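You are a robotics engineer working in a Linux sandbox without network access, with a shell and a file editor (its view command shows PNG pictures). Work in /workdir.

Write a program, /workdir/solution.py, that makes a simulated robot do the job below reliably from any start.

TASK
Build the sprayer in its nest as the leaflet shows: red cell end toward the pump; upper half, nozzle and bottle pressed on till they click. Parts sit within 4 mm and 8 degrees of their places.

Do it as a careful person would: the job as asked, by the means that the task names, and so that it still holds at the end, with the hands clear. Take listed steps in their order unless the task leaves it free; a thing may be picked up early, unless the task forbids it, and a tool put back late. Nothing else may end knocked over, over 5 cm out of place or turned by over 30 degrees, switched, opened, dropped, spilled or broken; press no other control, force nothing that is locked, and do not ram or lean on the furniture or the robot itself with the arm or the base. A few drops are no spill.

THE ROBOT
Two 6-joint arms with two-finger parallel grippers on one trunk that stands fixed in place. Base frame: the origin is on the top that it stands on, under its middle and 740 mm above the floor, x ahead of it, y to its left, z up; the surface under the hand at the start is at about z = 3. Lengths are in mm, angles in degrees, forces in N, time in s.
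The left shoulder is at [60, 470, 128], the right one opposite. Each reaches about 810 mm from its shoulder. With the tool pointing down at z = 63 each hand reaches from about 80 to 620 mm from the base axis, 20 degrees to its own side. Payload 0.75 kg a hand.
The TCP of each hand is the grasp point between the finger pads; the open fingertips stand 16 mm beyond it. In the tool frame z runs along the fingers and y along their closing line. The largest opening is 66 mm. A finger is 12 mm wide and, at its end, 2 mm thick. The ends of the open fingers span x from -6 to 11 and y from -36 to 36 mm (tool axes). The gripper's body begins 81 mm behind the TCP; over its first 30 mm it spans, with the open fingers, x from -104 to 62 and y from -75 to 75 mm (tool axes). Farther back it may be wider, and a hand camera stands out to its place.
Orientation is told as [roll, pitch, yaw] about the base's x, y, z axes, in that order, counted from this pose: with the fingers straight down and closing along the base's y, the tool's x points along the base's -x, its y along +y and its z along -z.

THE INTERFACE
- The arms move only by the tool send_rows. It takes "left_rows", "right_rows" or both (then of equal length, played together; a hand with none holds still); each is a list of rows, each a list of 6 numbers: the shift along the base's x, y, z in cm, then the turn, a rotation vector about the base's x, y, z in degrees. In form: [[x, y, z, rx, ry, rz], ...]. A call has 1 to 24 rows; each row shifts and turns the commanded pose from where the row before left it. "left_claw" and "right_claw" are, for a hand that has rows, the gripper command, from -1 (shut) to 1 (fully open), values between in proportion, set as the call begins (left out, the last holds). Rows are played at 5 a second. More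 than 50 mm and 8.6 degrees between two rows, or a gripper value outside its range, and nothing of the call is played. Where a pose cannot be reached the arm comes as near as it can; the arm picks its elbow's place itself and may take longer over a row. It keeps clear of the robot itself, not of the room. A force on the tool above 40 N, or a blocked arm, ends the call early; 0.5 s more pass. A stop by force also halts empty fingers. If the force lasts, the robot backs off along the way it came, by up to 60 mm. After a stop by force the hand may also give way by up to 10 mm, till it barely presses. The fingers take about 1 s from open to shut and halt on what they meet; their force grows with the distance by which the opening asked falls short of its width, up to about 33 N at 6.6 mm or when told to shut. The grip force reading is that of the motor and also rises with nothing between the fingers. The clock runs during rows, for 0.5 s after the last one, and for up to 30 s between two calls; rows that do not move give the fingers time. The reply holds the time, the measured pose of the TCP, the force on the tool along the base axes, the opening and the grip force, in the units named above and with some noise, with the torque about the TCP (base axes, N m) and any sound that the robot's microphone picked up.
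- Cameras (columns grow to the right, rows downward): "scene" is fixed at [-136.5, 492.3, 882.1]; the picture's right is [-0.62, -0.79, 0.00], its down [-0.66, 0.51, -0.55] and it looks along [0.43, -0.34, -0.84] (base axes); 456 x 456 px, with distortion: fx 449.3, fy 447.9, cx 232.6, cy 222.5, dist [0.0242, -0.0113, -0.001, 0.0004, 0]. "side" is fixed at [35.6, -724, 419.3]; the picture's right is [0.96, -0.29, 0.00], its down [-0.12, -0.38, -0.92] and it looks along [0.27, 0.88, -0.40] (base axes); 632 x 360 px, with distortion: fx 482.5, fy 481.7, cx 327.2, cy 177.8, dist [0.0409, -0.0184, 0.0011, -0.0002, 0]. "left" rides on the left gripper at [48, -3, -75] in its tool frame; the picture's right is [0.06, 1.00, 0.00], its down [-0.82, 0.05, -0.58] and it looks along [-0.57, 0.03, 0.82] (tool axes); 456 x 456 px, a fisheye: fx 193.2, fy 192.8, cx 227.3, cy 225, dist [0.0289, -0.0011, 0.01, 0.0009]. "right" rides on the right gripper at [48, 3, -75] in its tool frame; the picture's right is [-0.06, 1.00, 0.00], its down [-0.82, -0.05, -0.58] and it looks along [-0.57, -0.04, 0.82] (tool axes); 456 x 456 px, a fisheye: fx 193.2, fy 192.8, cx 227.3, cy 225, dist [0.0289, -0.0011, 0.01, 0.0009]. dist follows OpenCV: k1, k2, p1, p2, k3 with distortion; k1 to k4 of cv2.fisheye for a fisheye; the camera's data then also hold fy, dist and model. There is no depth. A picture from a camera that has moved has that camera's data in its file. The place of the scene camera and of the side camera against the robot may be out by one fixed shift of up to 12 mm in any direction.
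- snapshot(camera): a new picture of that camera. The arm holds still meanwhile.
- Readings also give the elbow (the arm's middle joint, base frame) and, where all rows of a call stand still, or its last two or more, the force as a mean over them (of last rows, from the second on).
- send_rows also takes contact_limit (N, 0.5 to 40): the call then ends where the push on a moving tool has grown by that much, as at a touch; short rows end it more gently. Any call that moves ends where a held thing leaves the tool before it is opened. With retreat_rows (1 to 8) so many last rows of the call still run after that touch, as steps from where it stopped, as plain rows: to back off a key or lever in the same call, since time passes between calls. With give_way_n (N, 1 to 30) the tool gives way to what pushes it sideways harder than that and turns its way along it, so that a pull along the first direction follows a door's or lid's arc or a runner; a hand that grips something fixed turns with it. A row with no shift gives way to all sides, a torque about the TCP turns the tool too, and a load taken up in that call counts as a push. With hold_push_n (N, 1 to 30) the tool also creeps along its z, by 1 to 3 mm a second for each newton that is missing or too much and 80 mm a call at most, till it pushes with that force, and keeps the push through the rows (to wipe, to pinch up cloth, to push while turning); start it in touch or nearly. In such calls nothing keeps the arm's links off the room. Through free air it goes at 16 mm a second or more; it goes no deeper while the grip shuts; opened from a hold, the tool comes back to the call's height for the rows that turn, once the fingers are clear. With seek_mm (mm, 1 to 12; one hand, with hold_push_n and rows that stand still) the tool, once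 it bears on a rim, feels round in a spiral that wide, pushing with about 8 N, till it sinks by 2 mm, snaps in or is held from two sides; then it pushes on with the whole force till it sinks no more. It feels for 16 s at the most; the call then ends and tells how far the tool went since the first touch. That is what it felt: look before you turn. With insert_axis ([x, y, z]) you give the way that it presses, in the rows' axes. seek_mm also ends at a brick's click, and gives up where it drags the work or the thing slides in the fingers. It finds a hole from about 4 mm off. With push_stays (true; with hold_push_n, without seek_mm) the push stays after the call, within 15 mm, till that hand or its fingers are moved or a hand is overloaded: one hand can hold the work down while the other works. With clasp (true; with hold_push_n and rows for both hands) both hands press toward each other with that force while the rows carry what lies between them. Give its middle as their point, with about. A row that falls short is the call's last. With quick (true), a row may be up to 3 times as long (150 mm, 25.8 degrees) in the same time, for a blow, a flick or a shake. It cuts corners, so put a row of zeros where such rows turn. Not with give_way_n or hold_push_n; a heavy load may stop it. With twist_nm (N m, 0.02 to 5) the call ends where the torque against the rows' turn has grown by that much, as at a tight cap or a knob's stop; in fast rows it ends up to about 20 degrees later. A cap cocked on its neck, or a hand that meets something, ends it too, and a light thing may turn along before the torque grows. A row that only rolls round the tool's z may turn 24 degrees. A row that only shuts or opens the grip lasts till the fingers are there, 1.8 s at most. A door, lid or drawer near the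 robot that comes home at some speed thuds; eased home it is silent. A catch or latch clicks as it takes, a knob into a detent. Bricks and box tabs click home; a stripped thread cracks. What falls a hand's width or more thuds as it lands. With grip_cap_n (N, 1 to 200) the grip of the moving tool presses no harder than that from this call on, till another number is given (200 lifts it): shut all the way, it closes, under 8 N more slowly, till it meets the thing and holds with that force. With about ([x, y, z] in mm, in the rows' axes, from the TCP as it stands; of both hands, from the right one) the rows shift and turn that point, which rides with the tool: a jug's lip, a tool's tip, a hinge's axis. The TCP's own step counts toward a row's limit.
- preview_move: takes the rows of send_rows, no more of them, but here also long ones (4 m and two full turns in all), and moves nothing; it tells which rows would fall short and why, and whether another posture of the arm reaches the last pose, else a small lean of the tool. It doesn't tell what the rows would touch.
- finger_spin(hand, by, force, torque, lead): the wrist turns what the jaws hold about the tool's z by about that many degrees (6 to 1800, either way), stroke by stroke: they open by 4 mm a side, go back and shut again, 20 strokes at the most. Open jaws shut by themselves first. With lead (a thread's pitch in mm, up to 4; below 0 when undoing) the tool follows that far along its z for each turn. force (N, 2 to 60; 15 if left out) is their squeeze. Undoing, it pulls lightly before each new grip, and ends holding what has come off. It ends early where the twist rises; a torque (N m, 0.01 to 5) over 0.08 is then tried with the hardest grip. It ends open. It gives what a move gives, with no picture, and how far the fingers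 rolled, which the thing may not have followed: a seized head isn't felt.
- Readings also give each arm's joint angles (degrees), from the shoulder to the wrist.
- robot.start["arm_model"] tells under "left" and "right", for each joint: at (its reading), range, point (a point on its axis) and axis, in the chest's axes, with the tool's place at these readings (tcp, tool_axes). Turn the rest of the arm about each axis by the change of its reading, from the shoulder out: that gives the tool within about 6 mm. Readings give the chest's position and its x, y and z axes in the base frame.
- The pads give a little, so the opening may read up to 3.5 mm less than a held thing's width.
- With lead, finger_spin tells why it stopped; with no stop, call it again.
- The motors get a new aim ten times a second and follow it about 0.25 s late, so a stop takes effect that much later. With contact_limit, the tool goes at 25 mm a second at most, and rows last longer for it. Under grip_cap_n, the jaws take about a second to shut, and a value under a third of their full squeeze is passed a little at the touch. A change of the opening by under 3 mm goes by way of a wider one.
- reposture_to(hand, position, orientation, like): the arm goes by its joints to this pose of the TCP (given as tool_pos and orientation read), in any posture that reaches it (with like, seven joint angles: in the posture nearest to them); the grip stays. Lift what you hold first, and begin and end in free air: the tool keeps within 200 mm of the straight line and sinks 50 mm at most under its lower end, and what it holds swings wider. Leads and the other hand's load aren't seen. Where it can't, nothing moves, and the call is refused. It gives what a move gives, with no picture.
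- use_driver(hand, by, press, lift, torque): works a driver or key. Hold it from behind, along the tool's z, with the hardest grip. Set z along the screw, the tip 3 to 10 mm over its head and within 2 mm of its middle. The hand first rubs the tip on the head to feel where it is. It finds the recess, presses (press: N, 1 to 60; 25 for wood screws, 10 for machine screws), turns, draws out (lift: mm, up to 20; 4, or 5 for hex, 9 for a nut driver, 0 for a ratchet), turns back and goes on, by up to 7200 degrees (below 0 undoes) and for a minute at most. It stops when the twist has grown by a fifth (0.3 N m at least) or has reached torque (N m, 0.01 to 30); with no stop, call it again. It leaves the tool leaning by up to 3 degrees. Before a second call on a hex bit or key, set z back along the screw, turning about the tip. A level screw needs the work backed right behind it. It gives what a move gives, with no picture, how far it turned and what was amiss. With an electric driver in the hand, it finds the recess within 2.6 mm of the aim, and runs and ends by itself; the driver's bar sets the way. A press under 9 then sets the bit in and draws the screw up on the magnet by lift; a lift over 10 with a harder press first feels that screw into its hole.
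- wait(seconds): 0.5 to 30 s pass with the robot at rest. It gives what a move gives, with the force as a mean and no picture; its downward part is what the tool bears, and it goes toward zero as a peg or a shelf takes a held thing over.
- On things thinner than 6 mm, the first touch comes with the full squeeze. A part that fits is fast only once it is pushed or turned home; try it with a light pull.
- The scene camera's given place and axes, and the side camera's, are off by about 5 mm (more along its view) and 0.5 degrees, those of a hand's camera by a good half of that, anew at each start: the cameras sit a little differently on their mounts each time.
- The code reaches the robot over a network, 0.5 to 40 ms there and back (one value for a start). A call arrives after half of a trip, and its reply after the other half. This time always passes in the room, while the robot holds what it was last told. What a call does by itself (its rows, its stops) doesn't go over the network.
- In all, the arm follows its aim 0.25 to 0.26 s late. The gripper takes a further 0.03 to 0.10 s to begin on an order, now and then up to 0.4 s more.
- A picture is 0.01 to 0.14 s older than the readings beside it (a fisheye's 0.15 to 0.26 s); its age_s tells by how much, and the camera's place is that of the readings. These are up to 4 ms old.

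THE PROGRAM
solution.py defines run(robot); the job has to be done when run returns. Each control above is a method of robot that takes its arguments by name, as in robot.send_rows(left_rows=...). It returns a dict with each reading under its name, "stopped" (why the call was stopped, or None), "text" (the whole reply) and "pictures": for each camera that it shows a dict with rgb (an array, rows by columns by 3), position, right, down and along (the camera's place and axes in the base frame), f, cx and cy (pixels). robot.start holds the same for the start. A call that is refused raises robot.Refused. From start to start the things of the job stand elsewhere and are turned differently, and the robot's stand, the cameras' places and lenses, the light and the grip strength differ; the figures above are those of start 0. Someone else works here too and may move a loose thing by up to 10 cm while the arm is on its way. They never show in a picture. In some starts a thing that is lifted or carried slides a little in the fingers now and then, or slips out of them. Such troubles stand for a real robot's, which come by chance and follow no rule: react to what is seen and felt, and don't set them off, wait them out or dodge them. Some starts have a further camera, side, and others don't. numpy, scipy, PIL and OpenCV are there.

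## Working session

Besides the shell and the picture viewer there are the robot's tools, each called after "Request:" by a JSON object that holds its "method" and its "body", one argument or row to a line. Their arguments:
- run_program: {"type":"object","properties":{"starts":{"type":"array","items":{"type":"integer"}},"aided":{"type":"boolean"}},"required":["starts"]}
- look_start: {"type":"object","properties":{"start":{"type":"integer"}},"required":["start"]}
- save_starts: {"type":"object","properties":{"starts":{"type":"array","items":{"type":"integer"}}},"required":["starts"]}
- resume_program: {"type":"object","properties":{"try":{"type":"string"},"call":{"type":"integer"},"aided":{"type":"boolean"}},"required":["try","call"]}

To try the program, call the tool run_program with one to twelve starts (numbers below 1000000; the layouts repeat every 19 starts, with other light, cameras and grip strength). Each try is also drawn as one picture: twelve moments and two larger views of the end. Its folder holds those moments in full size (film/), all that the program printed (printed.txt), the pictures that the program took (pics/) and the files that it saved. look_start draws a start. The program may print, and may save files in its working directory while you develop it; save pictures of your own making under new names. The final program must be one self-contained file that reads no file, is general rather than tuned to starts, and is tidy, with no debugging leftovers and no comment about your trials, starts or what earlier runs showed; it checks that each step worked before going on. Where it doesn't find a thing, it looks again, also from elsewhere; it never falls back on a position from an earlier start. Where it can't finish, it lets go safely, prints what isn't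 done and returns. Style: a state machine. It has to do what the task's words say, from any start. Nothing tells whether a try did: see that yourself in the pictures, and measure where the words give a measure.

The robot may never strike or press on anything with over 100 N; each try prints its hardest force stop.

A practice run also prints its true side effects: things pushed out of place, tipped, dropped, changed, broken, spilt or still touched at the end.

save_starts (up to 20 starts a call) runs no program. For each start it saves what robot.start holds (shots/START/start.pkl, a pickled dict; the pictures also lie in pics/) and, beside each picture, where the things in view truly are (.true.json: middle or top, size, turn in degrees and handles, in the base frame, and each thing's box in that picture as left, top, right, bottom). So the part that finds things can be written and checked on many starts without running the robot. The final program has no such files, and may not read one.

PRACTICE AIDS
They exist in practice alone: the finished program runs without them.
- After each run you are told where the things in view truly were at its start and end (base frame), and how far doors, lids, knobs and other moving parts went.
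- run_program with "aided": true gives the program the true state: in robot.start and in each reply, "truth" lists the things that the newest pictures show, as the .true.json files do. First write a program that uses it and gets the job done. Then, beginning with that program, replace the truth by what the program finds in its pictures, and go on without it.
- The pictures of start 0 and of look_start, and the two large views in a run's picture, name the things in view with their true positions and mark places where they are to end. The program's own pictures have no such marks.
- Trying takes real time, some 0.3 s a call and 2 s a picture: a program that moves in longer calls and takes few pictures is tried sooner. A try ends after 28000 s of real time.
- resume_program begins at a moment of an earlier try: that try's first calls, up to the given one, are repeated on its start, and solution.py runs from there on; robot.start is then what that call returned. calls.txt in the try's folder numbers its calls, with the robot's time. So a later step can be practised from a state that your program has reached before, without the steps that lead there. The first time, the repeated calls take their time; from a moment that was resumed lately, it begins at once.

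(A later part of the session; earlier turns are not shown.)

```bash
cd /workdir; cat src/a_geom.py src/b_shapes.py src/c_vision.py
```

```text
import itertools
import math

import cv2
import numpy as np
from scipy.spatial import ConvexHull
from scipy.spatial.transform import Rotation

RAD = math.pi / 180
DOWN = np.diag([-1.0, 1.0, -1.0, 1.0])


# ---------------------------------------------------------------- geometry (mm, degrees)

def frame(place=(0, 0, 0), turn=(0, 0, 0)):
    """A pose from a place and a rotation vector."""
    pose = np.eye(4)
    pose[:3, :3] = cv2.Rodrigues(np.asarray(turn, float) * RAD)[0]
    pose[:3, 3] = place
    return pose


def spin(x=0.0, y=0.0, z=0.0):
    return frame(turn=(x, y, z))


def inv(pose):
    back = np.eye(4)
    back[:3, :3] = pose[:3, :3].T
    back[:3, 3] = -pose[:3, :3].T @ pose[:3, 3]
    return back


def carry(pose, points):
    return np.asarray(points, float) @ pose[:3, :3].T + pose[:3, 3]


def gap(to, start):
    """Shift and rotation vector, in the base axes, that lead from one pose to another."""
    turn = Rotation.from_matrix(to[:3, :3] @ start[:3, :3].T).as_rotvec() / RAD
    return np.r_[to[:3, 3] - start[:3, 3], turn]


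def moved(pose, step):
    """The pose shifted and, given six numbers, also turned about itself, in the base axes."""
    new = pose.copy()
    new[:3, 3] += step[:3]
    if len(step) > 3:
        new[:3, :3] = frame(turn=step[3:])[:3, :3] @ pose[:3, :3]
    return new


def raised(pose, height):
    return moved(pose, (0, 0, height))


def norm(vectors):
    return np.linalg.norm(vectors, axis=-1)


def unit(vectors):
    return vectors / np.maximum(norm(vectors), 1e-9)[..., None]


def heading(pose):
    return math.atan2(pose[1, 0], pose[0, 0]) / RAD


def box(x0, x1, y0, y1, z0, z1):
    return np.array([[x, y, z] for x in (x0, x1) for y in (y0, y1) for z in (z0, z1)], float)


def lathe(axis, *rings, centre=(0, 0, 0)):
    """A round body about the x (0) or y (1) axis, from (station, radius) pairs."""
    angle = np.arange(24) * 15 * RAD
    points = np.vstack([np.c_[np.full(24, at), r * np.cos(angle), r * np.sin(angle)] for at, r in rings])
    return (points[:, [1, 0, 2]] if axis else points) + centre


class Shape:
    """A body made of convex solids, each with the tint that sets it off from its background."""

    def __init__(self, *solids):
        self.solids, self.tints = solids, np.array([tint for tint, _ in solids])
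        self.points = np.vstack([points for _, points in solids])
        planes, edges, first, count = [], [], [0], 0
        for number, (_, points) in enumerate(solids):
            hull = ConvexHull(points)
            _, kept, face = np.unique(hull.equations.round(5), axis=0, return_index=True, return_inverse=True)
            face = face.ravel() + first[-1]
            for i, (corners, beside) in enumerate(zip(hull.simplices + count, hull.neighbors)):
                edges += [(corners[k - 1], corners[k - 2], face[i], face[j], number)
                          for k, j in enumerate(beside) if face[i] < face[j]]
            planes.append(hull.equations[kept])
            first.append(first[-1] + len(kept))
            count += len(points)
        self.planes, self.edges, self.first = np.vstack(planes), np.array(edges), first[:-1]

    def outline(self, eye, spacing):
        """Points spread over the solids' outlines as seen from the eye, their outward directions and solids."""
        facing = self.planes[:, :3] @ eye + self.planes[:, 3] > 0
        edges = self.edges[(facing[self.edges[:, 2]] != facing[self.edges[:, 3]]) & (self.tints[self.edges[:, 4]] != '')]
        a, b = self.points[edges[:, 0]], self.points[edges[:, 1]]
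        length = norm(unit(b - eye) - unit(a - eye))
        reach = np.r_[0, np.cumsum(length)]
        along = np.arange(spacing / 2, reach[-1], spacing)
        i = np.searchsorted(reach, along) - 1
        share = (along - reach[i]) / length[i]
        points = a[i] + (b[i] - a[i]) * share[:, None]
        out = unit(np.cross(b[i] - a[i], points - eye))
        bulge = self.planes[edges[i, 2], :3] + self.planes[edges[i, 3], :3]
        return points, out * np.sign((out * bulge).sum(1))[:, None], edges[i, 4]

    def pierced(self, eye, points, margin=0.0):
        """Where the ray to each point enters each solid, as a share of its length; inf where it misses."""
        rate = (points - eye) @ self.planes[:, :3].T
        at = (margin - self.planes[:, 3] - self.planes[:, :3] @ eye) / np.where(np.abs(rate) < 1e-9, 1e-9, rate)
        enter = np.maximum.reduceat(np.where(rate <= -1e-9, at, 0), self.first, axis=1)
        leave = np.minimum.reduceat(np.where(rate > -1e-9, at, np.inf), self.first, axis=1)
        return np.where(enter < leave, enter, np.inf)

    def from_above(self, pose, count=90):
        """The outline of the body in this pose as it shows from straight above: points, outward directions, tints."""
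        eye = carry(inv(pose), pose[:3, 3] + [0, 0, 3000])
        points, out, solids = self.outline(eye, np.ptp(self.points, axis=0).max() / 3000 / 40)
        tints, depth = self.tints[solids], self.pierced(eye, points + out)
        shows = np.flatnonzero(~(((tints[:, None] == self.tints) & np.isfinite(depth)) | (depth < 1)).any(1))
        shows = shows[np.linspace(0, len(shows) - 1, min(count, len(shows))).astype(int)]
        return carry(pose, points[shows]), out[shows] @ pose[:3, :3].T, tints[shows]


# ---------------------------------------------------------------- shapes of the things, in their own frames

def finger_shape(opening):
    """Both fingers in the tool frame: a wedge at the end of each, and an envelope of the rest."""
    tip = [[-1.7, 0.1, 15.4], [7.7, 0.1, 15.4], [-1.7, 2.6, 15.4], [7.7, 2.6, 15.4],
           [-20, 5.2, -35], [15, 5.2, -35], [-20, 24.3, -35], [17.8, 24.3, -35]]
    root = [[-9, 7.5, 0], [10.6, 7.5, 0], [-21, 4, -33], [-32, 4, -70], [25, 4, -70], [-32, 42, -70], [25, 42, -70],
            [18, 28, -33]]
    return Shape(*[(tint, (np.array(points) + [0, opening / 2, 0]) * [1, side, 1]) for side in (-1, 1)
                   for tint, points in (('dark', tip), ('', root), ('', box(-30, 19, 22, 90, -80, -35)))])


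def slab(length, width, height, centre=(0, 0, 0)):
    """A grey plate; the skirt leaves out its lower edges, which lie in shade."""
    x, y = length / 2, width / 2
    return [('grey', box(-x, x, -y, y, 0, height) + centre), ('', box(-x - 2, x + 2, -y - 2, y + 2, 0, 1) + centre)]


def post(x, y, angle):
    """One of the nest's chamfered posts, by the middle of its inner face and the way that it stands off."""
    profile = [(0, 8), (7.1, 8), (7.1, 25.8), (3, 25.8), (0, 22.8)]
    return 'dark', carry(frame((x, y, 0), (0, 0, angle)), [[out, side, z] for out, z in profile for side in (-5.6, 5.6)])


def oval(angles, width, height, power):
    """Points (x, z) on a rounded oval."""
    wave = np.c_[np.cos(angles * RAD), np.sin(angles * RAD)]
    return np.sign(wave) * np.abs(wave) ** (2 / power) * [width, height]


def trough(outer, inner, y0, y1):
    """A thin wall between two (x, z) curves, drawn out along y, as convex strips."""
    return [np.array([[x, y, z] for x, z in np.r_[outer[i:i + 2], inner[i:i + 2]] for y in (y0, y1)])
            for i in range(len(outer) - 1)]


def housing(side, depth, power, profile, *extras):
    """A housing half, below (-1) or above (1) the parting plane: barrel along y, handle toward -x."""
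    angles = np.linspace(0, 180, 11)
    solids = trough(oval(angles, 31, depth, power), oval(angles, 28.5, depth - 2.5, power), -99.8, 99.8)
    angles = np.linspace(0, 180, 7)
    solids += [carry(frame((0, -58.2, 0), (0, 0, 90)), strip)
               for strip in trough(oval(angles, 14, 14, 2), oval(angles, 13, 13, 2), 26, 34.5)]
    outer = np.array([(-30, 88.8), (-85.5, 92.4), (-143.6, 96.4), (-149.4, 95), (-149.8, 31.4), (-145, 20.2),
                      (-136.4, 11.6), (-123.4, 8.1), (-75, 5.1), (-30, 2.2)])
    inner = np.array([(-30, 53), (-61.4, 56.4), (-121, 59.2), (-131.5, 55.5), (-135.2, 39.5), (-131.1, 30.4),
                      (-124, 24), (-110.8, 22), (-75, 20.4), (-30, 18.6)])
    across = unit(outer - inner)
    for i in range(len(outer) - 1):
        solids.append(np.array([[*point, z] for inset, z in profile for k in (i, i + 1)
                                for point in (outer[k] - inset * across[k], inner[k] + inset * across[k])]))
    solids.append(np.array([[x, y, z] for inset, z in profile for x in (-30, inset - 43) for y in (10, 70)]))
    for y, fillet in ((54, -6), (19.2, 7.4)):
        solids.append(np.array([[*point, z] for point in ((-43, y), (-43 - abs(fillet), y), (-43, y + fillet))
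                                for _, z in profile[:2]]))
    return Shape(*[('shell', solid * [1, 1, side]) for solid in solids + list(extras)])


def end_plate(half_thickness):
    rim = oval(np.arange(28) * 360 / 28, 28.1, 16.8, 2.46)
    return 'white', np.array([[x, y, z] for x, z in rim for y in (-half_thickness, half_thickness)])


NEST_AND_TRAY = Shape(*slab(220.4, 240.2, 8), *slab(269.1, 179.3, 6, (20, -245.6, 0)),
                      ('dark', box(-85.6, 8, 64.4, 88, 8, 13.4)), ('dark', box(-66.4, 7.7, 9.3, 15.9, 8, 13.4)),
                      post(90.6, 89.3, 0), post(90.4, -82.1, 0), post(25.8, -86.2, 180),
                      post(-5.9, 2.3, -90), post(-79.9, 98.2, 90), post(-93.2, 59.9, 180))
LOWER = housing(-1, 17.9, 2.5, [(-0.2, 0), (0.1, 1), (5, 13.5)], box(29, 32.6, -11.7, 79.6, 0, 3.4))
UPPER = housing(1, 18.9, 2.74, [(0.2, 0), (0.4, 10.7), (1.5, 12.6)])
CLOSED = Shape(*LOWER.solids, *[(tint, points + [0, 0, 0.8]) for tint, points in UPPER.solids])
CELL = Shape(('cell', lathe(0, (-24.3, 7), (24.3, 7))))
PUMP = Shape(('any', lathe(0, (-30, 11.4), (-29, 12.2), (1, 12.2))), ('white', lathe(0, (1, 12.5), (28.5, 12.5), (29.5, 11.5))),
             ('dark', lathe(0, (20, 12.6), (22, 12.6))))
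COLLAR = Shape(('white', lathe(0, (-11.3, 12.2), (11.3, 12.2))), ('white', lathe(0, (-11.3, 13.2), (-8.3, 13.2))),
               ('white', lathe(0, (8.3, 13.2), (11.3, 13.2))))
MUZZLE = Shape(end_plate(2.4), ('white', lathe(1, (-2.4, 3.9), (-9.7, 3.9), (-10.7, 2.9))))
PANEL = Shape(end_plate(3.0))
NOZZLE = Shape(('blue', lathe(1, (10, 8.45), (-6.7, 8.45), (-9.8, 5.6), (-10.1, 1.5))))
BOTTLE = Shape(('pale', lathe(0, (-54.5, 16), (-51, 18), (18.8, 18), (30.4, 9.4))),
               ('pale', lathe(0, (30.4, 9.4), (52.3, 9.4), (53.8, 8.2))))


# ---------------------------------------------------------------- pictures and what they tell

class View:
    """One picture of a hand's fisheye camera."""

    def __init__(self, picture):
        self.rgb = cv2.GaussianBlur(picture['rgb'].astype(np.float32), (0, 0), 0.5)
        self.focal = np.array([picture['f'], picture['fy']])
        self.centre = np.array([picture['cx'], picture['cy']])
        self.dist = np.array(picture['dist'])
        u, _, v = np.linalg.svd(np.array([picture['right'], picture['down'], picture['along']]).T)
        self.told = frame(picture['position'])
        self.told[:3, :3] = u @ v
        self.pose = self.told
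        red, green, blue = cv2.split(self.rgb + 8)
        cool = 2 * (blue - red) / (blue + red)
        self.tints = {'dark': -np.log(red + green + blue + 70), 'white': blue / 128, 'shell': blue / 128,
                      'grey': cool, 'blue': cool, 'pale': blue / 128 + 3 * cool, 'cream': red / 128 - 2 * cool,
                      'cell': (red + blue - 2 * green) / 250, 'any': cv2.merge([green / 128, cool * 2])}

    def pixels(self, points):
        local = carry(inv(self.pose), points)
        off = np.maximum(norm(local[..., :2]), 1e-9)
        angle = np.arctan2(off, local[..., 2])
        bent = angle * np.polyval(np.r_[self.dist[::-1], 1], angle ** 2)
        return self.centre + self.focal * local[..., :2] * (bent / off)[..., None]

    def covers(self, pixels):
        """Whether pixels lie in the lens's circle and above the gripper's body."""
        return (norm(pixels - self.centre) < 1.1 * self.focal[0]) & (pixels[..., 1] < self.centre[1] + 0.6 * self.focal[1])

    def edges(self, pixels, normals, tints, span):
        """How far along each normal the nearest clear fall of its tint lies; nan where there is none."""
        steps = np.arange(-span - 1, span + 1.01, 0.5)
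        found = np.full(len(pixels), np.nan)
        for tint in set(tints):
            i = np.flatnonzero(tints == tint)
            line = pixels[i, None] + normals[i, None] * steps[None, :, None]
            side = normals[i, None, ::-1] * [1, -1]
            level = sum(cv2.remap(self.tints[tint], (line + k * side).astype(np.float32), None, cv2.INTER_LINEAR)
                        for k in (-1, 0, 1)) / 3
            fall = level[:, :-2] - level[:, 2:]
            fall = (norm(fall) if tint == 'any' else fall) * self.covers(line[:, 1:-1])
            peak = (fall[:, 1:-1] >= fall[:, :-2]) & (fall[:, 1:-1] >= fall[:, 2:])
            merit = np.where(peak, fall[:, 1:-1], 0) * np.exp(-0.5 * (steps[2:-2] / (0.8 * span)) ** 2)
            row, j = np.arange(len(i)), merit.argmax(1)
            a, b, c = fall[row, j], fall[row, j + 1], fall[row, j + 2]
            fine = np.clip(0.5 * (a - c) / np.minimum(a - 2 * b + c, -1e-9), -0.5, 0.5)
            found[i] = np.where(merit[row, j] > 0.04, steps[j + 2] + 0.5 * fine, np.nan)
        return found

    def sample(self, tint, points, blocked):
        """A tint at rows of points in space; nan where the picture does not show them."""
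        pixels = self.pixels(points).astype(np.float32)
        shows = self.covers(pixels) & ~blocked(points.reshape(-1, 3)).reshape(points.shape[:2])
        return np.where(shows, cv2.remap(self.tints[tint], pixels, None, cv2.INTER_LINEAR), np.nan)

    def slopes(self, tint, ground):
        """For sixteen headings, how clearly a tint falls that way at each point of a level grid."""
        pixels = self.pixels(ground).astype(np.float32)
        headings = np.arange(16) * math.pi / 8
        fall = np.zeros((16, *ground.shape[:2]), np.float32)
        for plane in cv2.split(self.tints[tint]):
            plane = cv2.GaussianBlur(plane, (0, 0), 0.8)
            steep = np.hypot(*[cv2.Sobel(plane, -1, *order) for order in ((1, 0), (0, 1))]) / 8
            steep, level = [cv2.remap(image, pixels, None, cv2.INTER_LINEAR) for image in (steep, plane)]
            bearing = np.arctan2(-cv2.Sobel(level, -1, 1, 0), -cv2.Sobel(level, -1, 0, 1))
            agree = np.cos(bearing - headings[:, None, None].astype(np.float32))
            agree = np.abs(agree) if tint == 'any' else np.maximum(agree, 0)
            fall = np.maximum(fall, agree ** 8 * np.clip(steep / 0.04 - 0.2, 0, 1))
        return np.array([cv2.dilate(image, np.ones((3, 3))) for image in fall * self.covers(pixels)])

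    def spot(self, shape, rest, blocked, turns=None, count=6):
        """The poses, with their merits, at which the outline of a body lying like `rest` best matches the picture."""
        points, out, tints = shape.from_above(rest)
        middle = points.mean(0)
        radius = norm(points[:, :2] - middle[:2]).max()
        step = float(np.clip(radius / 22, 1.2, 3))
        cells = int(min(1.25 * self.pose[2, 3] + radius / 2, 200 * step) / step)
        x, y = np.meshgrid(*[self.pose[axis, 3] + np.arange(-cells, cells + 1) * step for axis in (0, 1)], indexing='ij')
        ground = np.dstack([x, y, 0 * x + middle[2]])
        coarse = ground[::4, ::4]
        hidden = blocked(coarse.reshape(-1, 3)).reshape(coarse.shape[:2]) | ~self.covers(self.pixels(coarse))
        hidden = np.kron(hidden, np.ones((4, 4), bool))[:len(x), :len(x)]
        pad = int(radius / step) + 2
        falls = {tint: np.pad(np.where(hidden, np.float32(0.2), self.slopes(tint, ground)), ((0, 0), (pad, pad), (pad, pad)),
                              constant_values=0.2) for tint in set(tints)}
        best, turned = np.zeros(x.shape, np.float32), np.zeros(x.shape)
        for turn in np.arange(*(turns or (0, 360)), min(2 * step / radius / RAD, 8)):
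            swing = spin(z=turn)
            offsets = (carry(swing, points - middle)[:, :2] / step).round().astype(int) + pad
            sectors = ((np.arctan2(out[:, 1], out[:, 0]) / RAD + turn) / 22.5).round().astype(int) % 16
            merit = np.zeros(x.shape, np.float32)
            for (i, j), sector, tint in zip(offsets, sectors, tints):
                merit += falls[tint][sector, i:i + len(x), j:j + len(x)]
            turned[merit > best], best = turn, np.maximum(merit, best)
        found = []
        for _ in range(count):
            i, j = np.unravel_index(cv2.GaussianBlur(best, (0, 0), 0.6).argmax(), best.shape)
            found.append((float(best[i, j]) / len(points), frame(ground[i, j], (0, 0, turned[i, j])) @ frame(-middle) @ rest))
            best[norm(ground - ground[i, j]) < 0.4 * radius] = 0
        return found


def support(normals):
    """How firmly edge points with these normals pin an outline down, both ways across the picture."""
    return math.sqrt(np.linalg.det(normals.T @ normals + 0.01 * len(normals) * np.eye(2)))


class Thing:
    """A body with its believed pose: in the base frame, or in the tool frame of the arm that holds it."""

    def __init__(self, name, shape, world):
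        self.name, self.shape = name, shape
        self.own, self.holder, self.known = np.eye(4), None, False
        self.freedom, self.bed, self.least = np.ones(6), None, 0.0
        self.slot = world.enlist(np.ones(6))

    @property
    def pose(self):
        return self.holder.pose() @ self.own if self.holder else self.own

    def state(self):
        return self.own

    def restore(self, state, change):
        self.own = state @ frame(change[:3], change[3:])


class World:
    """One Kalman filter over the poses of all things and the errors of both arms' readings."""

    def __init__(self):
        self.cov = np.zeros((0, 0))
        self.things, self.arms, self.clicks = [], [], 0

    def enlist(self, doubt):
        start = len(self.cov)
        self.cov = np.pad(self.cov, (0, len(doubt)))
        slot = np.arange(start, len(self.cov))
        self.cov[slot, slot] = np.square(doubt)
        return slot

    def add(self, name, shape):
        self.things.append(Thing(name, shape, self))
        return self.things[-1]

    def suppose(self, thing, pose, doubt, holder=None):
        """Believe a new pose, with this doubt along and about the thing's own axes."""
        thing.own, thing.holder, thing.known = pose, holder, True
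        self.cov[thing.slot] = self.cov[:, thing.slot] = 0
        self.loosen(thing, doubt)

    def loosen(self, thing, doubt):
        self.cov[thing.slot, thing.slot] += np.square(doubt * thing.freedom)

    def hinge(self, thing, angle, doubt):
        """Believe that a held thing has swung between the pads by about this angle, and may have slid along them."""
        pad, axis = thing.holder.grip.point, thing.own[1, :3]
        thing.own = thing.own @ frame(pad, axis * angle) @ frame(-pad)
        slides = np.c_[thing.own[[0, 2], :3], np.zeros((2, 3))] / 2
        ways = np.vstack([slides, np.r_[np.cross(pad, axis) * RAD, axis]]) * thing.freedom * doubt
        self.cov[np.ix_(thing.slot, thing.slot)] += ways.T @ ways

    def outline(self, view, thing, poses):
        """The points of a thing's outline that should show as edges, with their outward directions and tints.

        Also gives what share of the whole outline they are.
        """
        eye, pose = view.pose[:3, 3], poses[thing]
        size = np.ptp(thing.shape.points, axis=0).max() / norm(carry(pose, thing.shape.points.mean(0)) - eye)
        points, out, solids = thing.shape.outline(carry(inv(pose), eye), np.clip(size / 25, 0.008, 0.03))
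        points, out, tints = carry(pose, points), out @ pose[:3, :3].T, thing.shape.tints[solids]
        probes, cues = points + out * 0.006 * norm(points - eye)[:, None], tints.astype(object)
        if thing.holder:
            cues[tints == 'white'] = 'any'

        def shown(other, among):
            back, margin = inv(poses[other]), 1.2 if other is not thing and other.holder else 0.0
            depth = other.shape.pierced(carry(back, eye), carry(back, probes[among]), margin)
            alike = (tints[among, None] == other.shape.tints) & np.isfinite(depth) & (other is thing or not thing.holder)
            on_grey = np.isfinite(depth.min(1)) & (other.shape.tints[depth.argmin(1)] == 'grey')
            cues[among[on_grey & (tints[among] == 'shell')]] = 'cream'
            return among[~(alike | (depth < 1)).any(1)]
        whole = shown(thing, np.arange(len(points)))
        shows = whole[view.covers(view.pixels(points[whole]))]
        for other in poses:
            if other is not thing and other is not thing.bed:
                shows = shown(other, shows)
        return (points[shows], out[shows], cues[shows]), len(shows) / max(len(whole), 1)

    def equations(self, view, arm, thing, sample, span, hint=None):
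        """Misfits of a thing's outline in pixels, and how they change with each of the filter's unknowns."""
        points, out, tints = sample
        pixels = view.pixels(points)
        slope = np.stack([view.pixels(points + 0.1 * axis) - pixels for axis in np.eye(3)], 1) / 0.1
        run = np.einsum('ni,nij->nj', np.cross(out, unit(points - view.pose[:3, 3])), slope)
        normals = unit(run[:, ::-1] * [1, -1])
        normals *= np.sign(np.einsum('ni,nij,nj->n', out, slope, normals))[:, None]
        if hint is None:
            misfit = view.edges(pixels, normals, tints, span)
        else:
            misfit = ((view.pixels(carry(view.pose @ hint @ inv(thing.pose), points)) - pixels) * normals).sum(1)
        pull = np.einsum('nij,nj->ni', slope, normals)
        rows = np.zeros((len(points), len(self.cov)))
        pose = thing.pose
        rows[:, thing.slot] = np.c_[pull @ pose[:3, :3], np.cross(points - pose[:3, 3], pull) @ pose[:3, :3] * RAD]
        for mover, sign in ((arm, -1), (thing.holder, 1)):
            if mover and thing.holder is not arm:
                rows[:, mover.slot] = sign * np.c_[pull, np.cross(points - mover.pose()[:3, 3], pull) * RAD] @ mover.error_map()
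        view.last = pixels  #DEV
        return misfit, rows, normals

    def fit(self, view, arm, things, hints=None):
        """Fit the things' outlines to a picture. Gives for each the share of its visible outline that was
        found, and the share that is visible. Hints are rough poses in the camera's frame to start from.
        """
        owners = self.things + self.arms
        states = [owner.state() for owner in owners]
        change, size = np.zeros(len(self.cov)), len(self.cov)
        scores, info = {}, np.zeros((size, size))
        spans = {}
        for shrink in (8,) * 2 * bool(hints) + (1, 1, 0.7, 0.5, 0.35, 0.25, 0.15, 0, 0):
            view.pose = arm.pose() @ arm.mount
            poses = {thing: thing.pose for thing in self.things if thing.known}
            info, pull = np.zeros((size, size)), np.zeros(size)
            view.marks = []  #DEV
            for thing in things:
                sample, visible = self.outline(view, thing, poses)
                if len(sample[0]) < 8 or visible < thing.least:
                    scores[thing] = (0.0, 0.0)
                    continue
                if thing not in spans:
                    rows = self.equations(view, arm, thing, sample, 2)[1]
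                    spans[thing] = min(2.5 * np.sqrt(((rows @ self.cov) * rows).sum(1).mean()), 14)
                span = 2 + shrink * spans[thing]
                misfit, rows, normals = self.equations(view, arm, thing, sample, span, hints[thing] if shrink > 1 else None)
                view.marks.append((view.last, misfit))  #DEV
                scores[thing] = (support(normals[np.abs(misfit) < 1]) / support(normals), visible)
                spread, misfit = span / 4, np.nan_to_num(misfit, nan=1e3)
                weight = (1 + (misfit / spread) ** 2) ** -1.5 / min(spread, 4) ** 2 * min(0.3, 30 / len(misfit))
                info += rows.T @ (rows * weight[:, None])
                pull += rows.T @ (weight * misfit)
            change = self.cov @ np.linalg.solve(np.eye(size) + info @ self.cov, pull + info @ change)
            for owner, state in zip(owners, states):
                owner.restore(state, change[owner.slot])
        cov = np.linalg.solve(np.eye(size) + self.cov @ info, self.cov)
        self.cov = (cov + cov.T) / 2
        view.pose = arm.pose() @ arm.mount
        return scores

    def listen(self, reply):
        """Keep count of the latches that are engaged."""
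        heard = str(reply.get('heard'))
        self.clicks += heard.count('snap') - heard.count('pop')
        if reply.get('heard'): dbg('   HEARD', heard, self.clicks)  #DEV

    def memo(self):
        return self.cov.copy(), [owner.state() for owner in self.things + self.arms]

    def recall(self, memo):
        self.cov = memo[0].copy()
        for owner, state in zip(self.things + self.arms, memo[1]):
            owner.restore(state, np.zeros(len(owner.slot)))
```

```bash
cd /workdir; cat src/d_arm.py src/e_parts.py
```

```text
# ---------------------------------------------------------------- the arms

class Trouble(Exception):
    """A step did not go as it should."""


class Arm:
    """One arm: its kinematics, the errors of its readings, and moves that allow for its joints' friction."""

    JOINTS = [0, 1, 3, 4, 5, 6]
    DRIFT = np.array([1.2, 1.2, 1.2, 0.4, 0.4, 0.4])

    def __init__(self, robot, side, world):
        self.robot, self.side, self.world = robot, side, world
        start, model = robot.start, robot.start['arm_model'][side]
        chest = np.array(start['chest position']).round()
        self.zero = np.array(model['at'])[self.JOINTS]
        self.range = np.array(model['range'])[self.JOINTS]
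        self.pivots = np.array(model['point'])[self.JOINTS] + chest
        self.axes = unit(np.array(model['axis'])[self.JOINTS])
        u, _, v = np.linalg.svd(np.array(model['tool_axes']).T)
        self.rest = frame(np.array(model['tcp']) + chest)
        self.rest[:3, :3] = u @ v
        self.q, self.aim, self.sag = self.zero.copy(), self.zero.copy(), np.zeros(6)
        self.error = np.zeros(12)
        self.slot = world.enlist(np.r_[np.full(6, 1.3), self.DRIFT])
        world.arms.append(self)
        self.fingers = world.add(side + ' fingers', None)
        world.suppose(self.fingers, np.eye(4), np.zeros(6), self)
        self.opening, self.held, self.grip, self.hold = None, None, None, None
        self.take(start)
        self.told_mount = inv(self.chain(self.q)[0]) @ View(start['pictures'][side]).told
        self.mount = self.told_mount

    @property
    def friction(self):
        """By how many degrees each joint trails its command; the shoulder's friction grows with the reach."""
        reach = norm(self.chain(self.q)[0][:2, 3] - self.pivots[0, :2])
        return np.array([0.15, 0.15 + 0.00135 * reach, 0.31, 0.16, 0.16, 0.15])

    def chain(self, q):
        """The tool's pose at these joint angles, and its change per degree of each joint."""
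        link, pivots, axes = np.eye(4), [], []
        for pivot, axis, angle in zip(self.pivots, self.axes, q - self.zero):
            pivots.append(carry(link, pivot))
            axes.append(link[:3, :3] @ axis)
            joint = frame(turn=axis * angle)
            joint[:3, 3] = pivot - joint[:3, :3] @ pivot
            link = link @ joint
        tool = link @ self.rest
        return tool, np.c_[np.cross(axes, tool[:3, 3] - pivots) * RAD, axes].T

    def solve(self, tool, q):
        """Joint angles near q that give this pose by the readings, or None."""
        weight = np.array([1, 1, 1, 3, 3, 3.0])
        for _ in range(30):
            now, slope = self.chain(q)
            miss, slope = gap(tool, now) * weight, slope * weight[:, None]
            if norm(miss) < 0.005:
                return q
            step = np.linalg.solve(slope.T @ slope + 0.002 * np.eye(6), slope.T @ miss)
            q = q + step * min(1, 25 / np.abs(step).max())
        return None

    def posture(self, tool, margin=0.0):
        """Joint angles, well inside the arm's reach and clear of the stand, that truly put the tool at this pose, or None."""
        tool = moved(tool, -self.error[6:])
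        out, now = tool[:3, 3] - 200 * tool[:3, 2] - self.pivots[1], self.rest[:3, 3] - self.pivots[1]
        if out[0] < 10 and abs(out[1]) > 410 and out[1] * self.pivots[0, 1] < 0:
            return None
        q = self.zero.copy()
        q[0] += (math.atan2(out[1], out[0]) - math.atan2(now[1], now[0])) / RAD * self.axes[0, 2]
        now, slope = self.chain(q)
        q[5] += gap(tool, now)[3:] @ slope[3:, 5]
        q = self.solve(tool, q)
        if q is None:
            return None
        q = (q - self.error[:6] + 180) % 360 - 180
        low = np.maximum(self.range[:, 0] + 3, [-180, -180, 19, -100, 15, -180]) + margin * np.array([1, 1, 3.5, 1, 1, 1])
        fold = min(109 + norm(tool[:2, 3] - self.pivots[0, :2]) / 4, 160)
        high = np.minimum(self.range[:, 1] - 3, [180, 180, fold, 100, 180, 180]) - margin
        return q if (q > low).all() and (q < high).all() else None

    def pose(self, q=None):
        """Where the tool truly is, now or at other readings."""
        return moved(self.chain((self.q if q is None else q) + self.error[:6])[0], self.error[6:])

    def error_map(self):
        return np.c_[self.chain(self.q + self.error[:6])[1], np.eye(6)]

    def state(self):
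        return self.error

    def restore(self, state, change):
        self.error = state + change

    def arrive(self, q):
        """Take a new reading of the posture; what was known of the local error fades with the way gone."""
        way, self.q = gap(self.chain(q)[0], self.chain(self.q)[0]), q
        keep = math.exp(-(norm(way[:3]) + 2 * norm(way[3:])) / 200)
        local, cov = self.slot[6:], self.world.cov
        self.error = self.error * np.repeat([1, keep], 6)
        cov[local] *= keep
        cov[:, local] *= keep
        cov[local, local] += self.DRIFT ** 2 * (1 - keep ** 2)

    def take(self, reply):
        """Take in a reply; the readings of the joints and of the tool's pose make up for each other's rounding."""
        tool = frame(reply[self.side + '_tool_pos'])
        tool[:3, :3] = Rotation.from_euler('xyz', reply[self.side + '_orientation'], degrees=True).as_matrix()
        q = np.array(reply[self.side + '_joint angles'])[self.JOINTS]
        rough, slope = self.chain(q)
        self.arrive(q + np.linalg.solve(slope.T @ slope + 1.5 * np.eye(6), slope.T @ gap(tool @ DOWN, rough)))
        self.force = np.array(reply.get(self.side + '_mean force', reply[self.side + '_wrist_force']))
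        self.world.listen(reply)
        opening = reply[self.side + '_opening']
        if self.opening is None or abs(opening - self.opening) > 0.3:
            self.opening, self.fingers.shape = opening, finger_shape(opening)

    def snap(self):
        reply = self.robot.snapshot(camera=self.side)
        self.world.listen(reply)
        view = View(reply['pictures'][self.side])
        q = self.solve(view.told @ inv(self.told_mount), self.q)
        self.arrive(self.q if q is None else q)
        local = self.slot[6:]
        self.world.cov[local, local] += (self.DRIFT * 0.25) ** 2
        view.pose = self.pose() @ self.mount
        return view

    def sync(self):
        """Make the commanded pose a known one: where the tool is now."""
        tool = self.chain(self.q)[0]
        turn = Rotation.from_matrix((tool @ DOWN)[:3, :3]).as_euler('xyz', degrees=True)
        self.aim = self.q.copy()
        self.take(self.robot.reposture_to(hand=self.side, position=tool[:3, 3].tolist(), orientation=turn.tolist(),
                                          like=np.insert(self.q, 2, 0).tolist()))

    def play(self, aims, still=0, opening=None):
        """Command these joint angles one after the other, then stand still for some rows."""
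        aims = [self.aim] + [q for a, b in zip([self.aim] + aims, aims) for q in self.ramp(a, b)]
        poses = [self.chain(q)[0] for q in aims]
        rows = [(gap(b, a) * [0.1, 0.1, 0.1, 1, 1, 1]).tolist() for a, b in zip(poses, poses[1:])] + [[0.0] * 6] * still
        claw = {} if opening is None else {self.side + '_claw': float(np.clip(opening / 33 - 1, -1, 1))}
        for first in range(0, len(rows), 24):
            reply = self.robot.send_rows(**{self.side + '_rows': rows[first:first + 24]}, **claw)
            self.take(reply)
            if reply['stopped'] or 'out of reach' in reply['text']:
                dbg('CUT', self.side, reply['stopped'], [l for l in reply['text'].split('\n') if 'reach' in l])  #DEV
                self.sync()
                if not reply['stopped']:
                    self.play([aims[max(np.argmin(norm(np.array(aims) - self.q)) - 2, 0)]], 2)
                raise Trouble('the %s arm was stopped: %s' % (self.side, reply['stopped'] or 'out of reach'))
        self.aim = aims[-1]

    def line(self, start, goal, stride=35.0):
        """Joint angles on the way from one posture to another, with the tool on a straight line."""
        first = self.chain(start)[0]
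        way = self.chain(goal)[0][:3, 3] - first[:3, 3]
        count = math.ceil(max(norm(way) / stride, np.abs(goal - start).max() / (stride / 5), 1))
        path = []
        for share in np.arange(1, count + 1) / count:
            q = start + (goal - start) * share
            tool = self.chain(q)[0]
            tool[:3, 3] = first[:3, 3] + way * share
            straight = self.solve(tool, q)
            path.append(q if straight is None else straight)
        return path

    def follow(self, path, still=0, learn=0.6, opening=None):
        """Lead the joints along a path, each one ahead by its friction; learn their sag from what is left."""
        aims, slack, friction = [], self.aim - self.q - self.sag, self.friction
        for before, q in zip([self.q] + path, path):
            slack = np.where(np.abs(q - before) > 0.02, friction * np.sign(q - before), slack)
            aims.append(q + self.sag + slack)
        self.play(aims, still, opening)
        self.sag = self.sag + learn * np.clip(path[-1] - self.q, -2, 2)

    def ramp(self, start, end):
        """Joint aims from one to another, in steps that fit in a row."""
        way = gap(self.chain(end)[0], self.chain(start)[0])
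        count = math.ceil(max(norm(way[:3]) / 46, norm(way[3:]) / 8, 1))
        return [start + (end - start) * share for share in np.arange(1, count + 1) / count]

    def trim(self, tool, weight):
        """One small move toward a pose, made with those joints alone that are worth breaking loose."""
        slope = self.error_map()[:, :6] * weight[:, None]
        miss = gap(tool, self.pose()) * weight
        best = None
        for choice in range(1, 64):
            loose = (choice >> np.arange(6)) & 1 > 0
            step = np.zeros(6)
            step[loose] = np.linalg.lstsq(slope[:, loose], miss, rcond=None)[0]
            cost = np.sum((miss - slope @ step) ** 2) + np.sum((0.1 * slope[:, loose]) ** 2)
            if best is None or cost < best[0]:
                best = cost, loose, step
        _, loose, step = best
        goal = self.q + step
        self.play([np.where(loose, goal + self.sag + self.friction * np.sign(step), self.aim)], 1)
        self.sag = self.sag + 0.35 * np.clip(goal - self.q, -0.8, 0.8) * loose

    def settle(self, tool, within, weight=(1, 1, 0.3, 0.4, 0.4, 0.4), tries=10):
        """Trim until the tool is this near to a pose, or bears on something."""
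        weight = np.array(weight)
        for i in range(tries):
            if norm(gap(tool, self.pose()) * weight) < within * (1 + i / tries) or self.force[2] > 12:
                break
            self.trim(tool, weight)
        dbg('   settle', i, gap(tool, self.pose()).round(1))  #DEV

    def go(self, tool, stride=35.0, still=0, **options):
        goal = self.posture(tool)
        if goal is None:
            raise Trouble('a pose is out of the %s arm\'s reach' % self.side)
        self.follow(self.line(self.q, goal, stride), still, **options)

    def sweep(self, height):
        """The step that lifts the tool by this much along the arc about the shoulder."""
        arc = self.error_map()[:, 1]
        return arc / arc[2] * height

    def touch_down(self, depth, force):
        """Lower the tool by the shoulder alone, so that no other joint strays, till it bears with this force."""
        start, idle = self.pose()[2, 3], self.force[2]
        aim = self.aim.copy()
        aim[1] = max(aim[1], self.q[1] + self.sag[1] + 0.35)
        while start - self.pose()[2, 3] < depth:
            before, aim = self.pose()[2, 3], aim + [0, 0.27, 0, 0, 0, 0]
            self.play([aim], 2)
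            lag = (aim - self.q - self.sag)[1] - self.friction[1]
            if before - self.pose()[2, 3] < 0.4 and (self.force[2] - max(idle, 1) > force and lag > 0.1 or lag > 0.15 * force):
                break
        dbg('   touch', round(start - self.pose()[2, 3], 1), 'F', round(idle, 1), self.force[2], 'lag', (aim - self.q - self.sag)[1].round(1))  #DEV

    def ease(self, still=1, opening=None):
        """Stop pressing."""
        slack = np.clip(self.aim - self.q - self.sag, -0.6 * self.friction, 0.6 * self.friction)
        self.play([self.q + self.sag + slack], still, opening)


# ---------------------------------------------------------------- the parts, their grips and their places

FINGERTIP = np.array([3, 0, 15.4])


class Grip:
    """Where the pads meet a part, in its own frame. With yaw 0 they close along its y; the hand may lean about that."""

    LEANS = (0, 10, -10, 20, -20, 30, -30, 38, -38, 45, -45)

    def __init__(self, point, width, yaw=0.0, bite=4.0, room=9.0, cost=0.0, leans=LEANS, flips=(0, 180)):
        self.point, self.width, self.yaw, self.bite, self.room = np.array(point), width, yaw, bite, room
        self.cost, self.leans, self.flips = cost, leans, flips

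    def tools(self):
        """Each pose of the tool that makes this grip, with how awkward it is."""
        for flip in self.flips:
            for lean in self.leans:
                yield (frame(self.point, (0, 0, self.yaw)) @ spin(y=lean) @ spin(z=flip) @ DOWN
                       @ frame((0, 0, self.bite) - FINGERTIP), self.cost + abs(lean) / 10)


def handle_grips(height):
    grips = [Grip((x, 9.5 - 0.05 * x, height), 15, -3, room=10, cost=0.5 + abs(x + 84) / 30) for x in (-84, -108)]
    grips += [Grip((x, 70.6 - 0.056 * x, height), 35, -3.2, room=9, cost=abs(x + 66) / 30) for x in (-66, -88, -110)]
    return grips + [Grip((-142.3, 40, height), 14.5, 90, room=10, cost=3.5)]


def crest(view, pose, blocked, tint, stations, radius):
    """A tint along some lines on the side of a round body that faces the camera."""
    eye = carry(inv(pose), view.pose[:3, 3])
    angles = math.atan2(eye[2], eye[1]) + np.arange(-42, 43, 14) * RAD
    points = [[[x, radius * math.cos(angle), radius * math.sin(angle)] for x in stations] for angle in angles]
    return view.sample(tint, carry(pose, points), blocked)


def red_end(view, pose, blocked):
    level = np.median(crest(view, pose, blocked, 'blue', (-19, -8, 3, 18, 21), 7), 0)
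    return (level[:3].min() - level[3:].max()) / 0.5


def black_ring(view, pose, blocked):
    """A narrow dark ring on an even white head, behind an even motor."""
    x = np.arange(-24, 28, 0.5)
    level = np.log(crest(view, pose, blocked, 'white', x, 12.5) + 0.05)
    motor, head, ring, cap = [level[:, among] for among in (x < -4, (x > 5) & (x < 17), abs(x - 21) < 2.5, x > 23)]
    uneven = np.abs(motor[:, 8:] + motor[:, :-8] - 2 * motor[:, 4:-4]).max() + head.std(1).max()
    return np.median(np.minimum(head.mean(1), cap.max(1)) - ring.min(1)) / (0.16 + 3 * uneven)


def roughness(view, pose, blocked, height):
    lines = [[[x, y, height] for y in np.arange(-90, 45, 3.0)] for x in (-14, -7, 0, 7, 14)]
    steps = np.abs(np.diff(np.log(view.sample('white', carry(pose, lines), blocked) + 0.05)))
    steps = steps[np.isfinite(steps)]
    return np.percentile(steps, 60) if len(steps) > 60 else np.nan


def ribs(view, pose, blocked):
    return roughness(view, pose, blocked, -8) / 0.022


def smooth_back(view, pose, blocked):
    return 0.022 / (roughness(view, pose, blocked, 17) + 1e-3)


class Part:
    """What is known of a part beforehand.

    seat: its pose in the lower half's frame; free: how far back from there it is clear of everything;
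    drop: how far above it is let go; entry: the way it is pushed on; stock: its pose on the tray, in the nest's frame;
    ledge: a shift from its seat to level ground beside its groove, and how much higher it stands there;
    rest: how it lies on a level surface; axis: the axis that it is round about;
    mark: a test, passed above 1, that tells it and its direction from what has the same outline.
    """

    def __init__(self, name, shape, seat, grips, free, rest, drop=0.0, entry=None, stock=None, ledge=None, axis=None,
                 mark=None):
        self.name, self.shape, self.seat, self.grips, self.free, self.rest = name, shape, seat, grips, free, rest
        self.drop, self.entry, self.stock, self.ledge, self.axis, self.mark = drop, entry, stock, ledge, axis, mark


def lying(height, *turn):
    return frame((0, 0, height), turn or (0, 0, 0))


def rod_grips(width, bite, shift):
    return [Grip((x, 0, 0), width, bite=bite, room=room, cost=abs(x) / shift + (9 - room) / 5)
            for x in (0, shift, -shift) for room in (9, 4)]


HOUSING_IN_NEST = frame((58.2, -0.2, 27.5))
PARTS = {part.name: part for part in [
    Part('lower half', LOWER, frame(), handle_grips(-6.5), 20, lying(20.5, 0, -2.45, 0), mark=ribs),
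    Part('cell', CELL, frame((-98.7, 79.6, -5)), rod_grips(13, 3.5, 9), 12, lying(7.2), drop=7.5, axis=0, mark=red_end),
    Part('pump', PUMP, frame((0, 12, 0), (0, 0, -90)), rod_grips(24, 4, 12), 13, lying(12), drop=5.5, axis=0,
         mark=black_ring),
    Part('collar', COLLAR, frame((-26.9, -57.9, 0)), [Grip((0, 0, 7), 22.6, 90, room=6)], 10, lying(13.2), axis=0,
         stock=frame((-55, -241.7, 20)), ledge=((4.7, 0, 0), 2.6)),
    Part('muzzle plate', MUZZLE, frame((0, -95.4, 0)), [Grip((0, 0, 11), 4.9, bite=4.5, room=7)], 10, lying(17),
         stock=frame((109.8, -277.7, 23.3)), ledge=((0, 4.6, 0), 1.85)),
    Part('switch panel', PANEL, frame((0, 94.8, 0)), [Grip((0, 0, 11), 6, bite=4.5, room=7)], 10, lying(17),
         stock=frame((109.9, -204.3, 23.3)), ledge=((0, 12.7, 0), -2.5)),
    Part('upper half', UPPER, frame(), handle_grips(7), 12, lying(0), mark=smooth_back),
    Part('nozzle', NOZZLE, frame((0, -107.5, 0)), [Grip((0, -1, 0), 17.5, 90, bite=1.2, room=7, leans=(-17,), flips=(180,))],
         19, lying(8.5), entry=np.array([0, 1, 0]), axis=1, stock=frame((48.9, -307.5, 15.3))),
    Part('bottle', BOTTLE, frame((-73, -57.2, 0.3)), [Grip((-5, 0, 0), 36, bite=6)], 23, lying(18),
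         entry=np.array([1, 0, 0]), axis=0, stock=frame((-46.1, -302.8, 24.3))),
]}
PRESS_POINTS = [(-38, 38, 13.4), (0, -55, 19.6), (0, 70, 19.6), (-110, 78, 13.4), (-5, 10, 19.6)]
BODY = [(x, side * y) for x, y in ((62, 35), (25, 75), (0, 25), (-30, 75), (-67, 57), (-104, 40)) for side in (-1, 0, 1)]
HAND = np.vstack([[(x, y, z) for x, y in BODY for z in (-81, -111)], box(-40, 40, -40, 40, -220, -220)])
```

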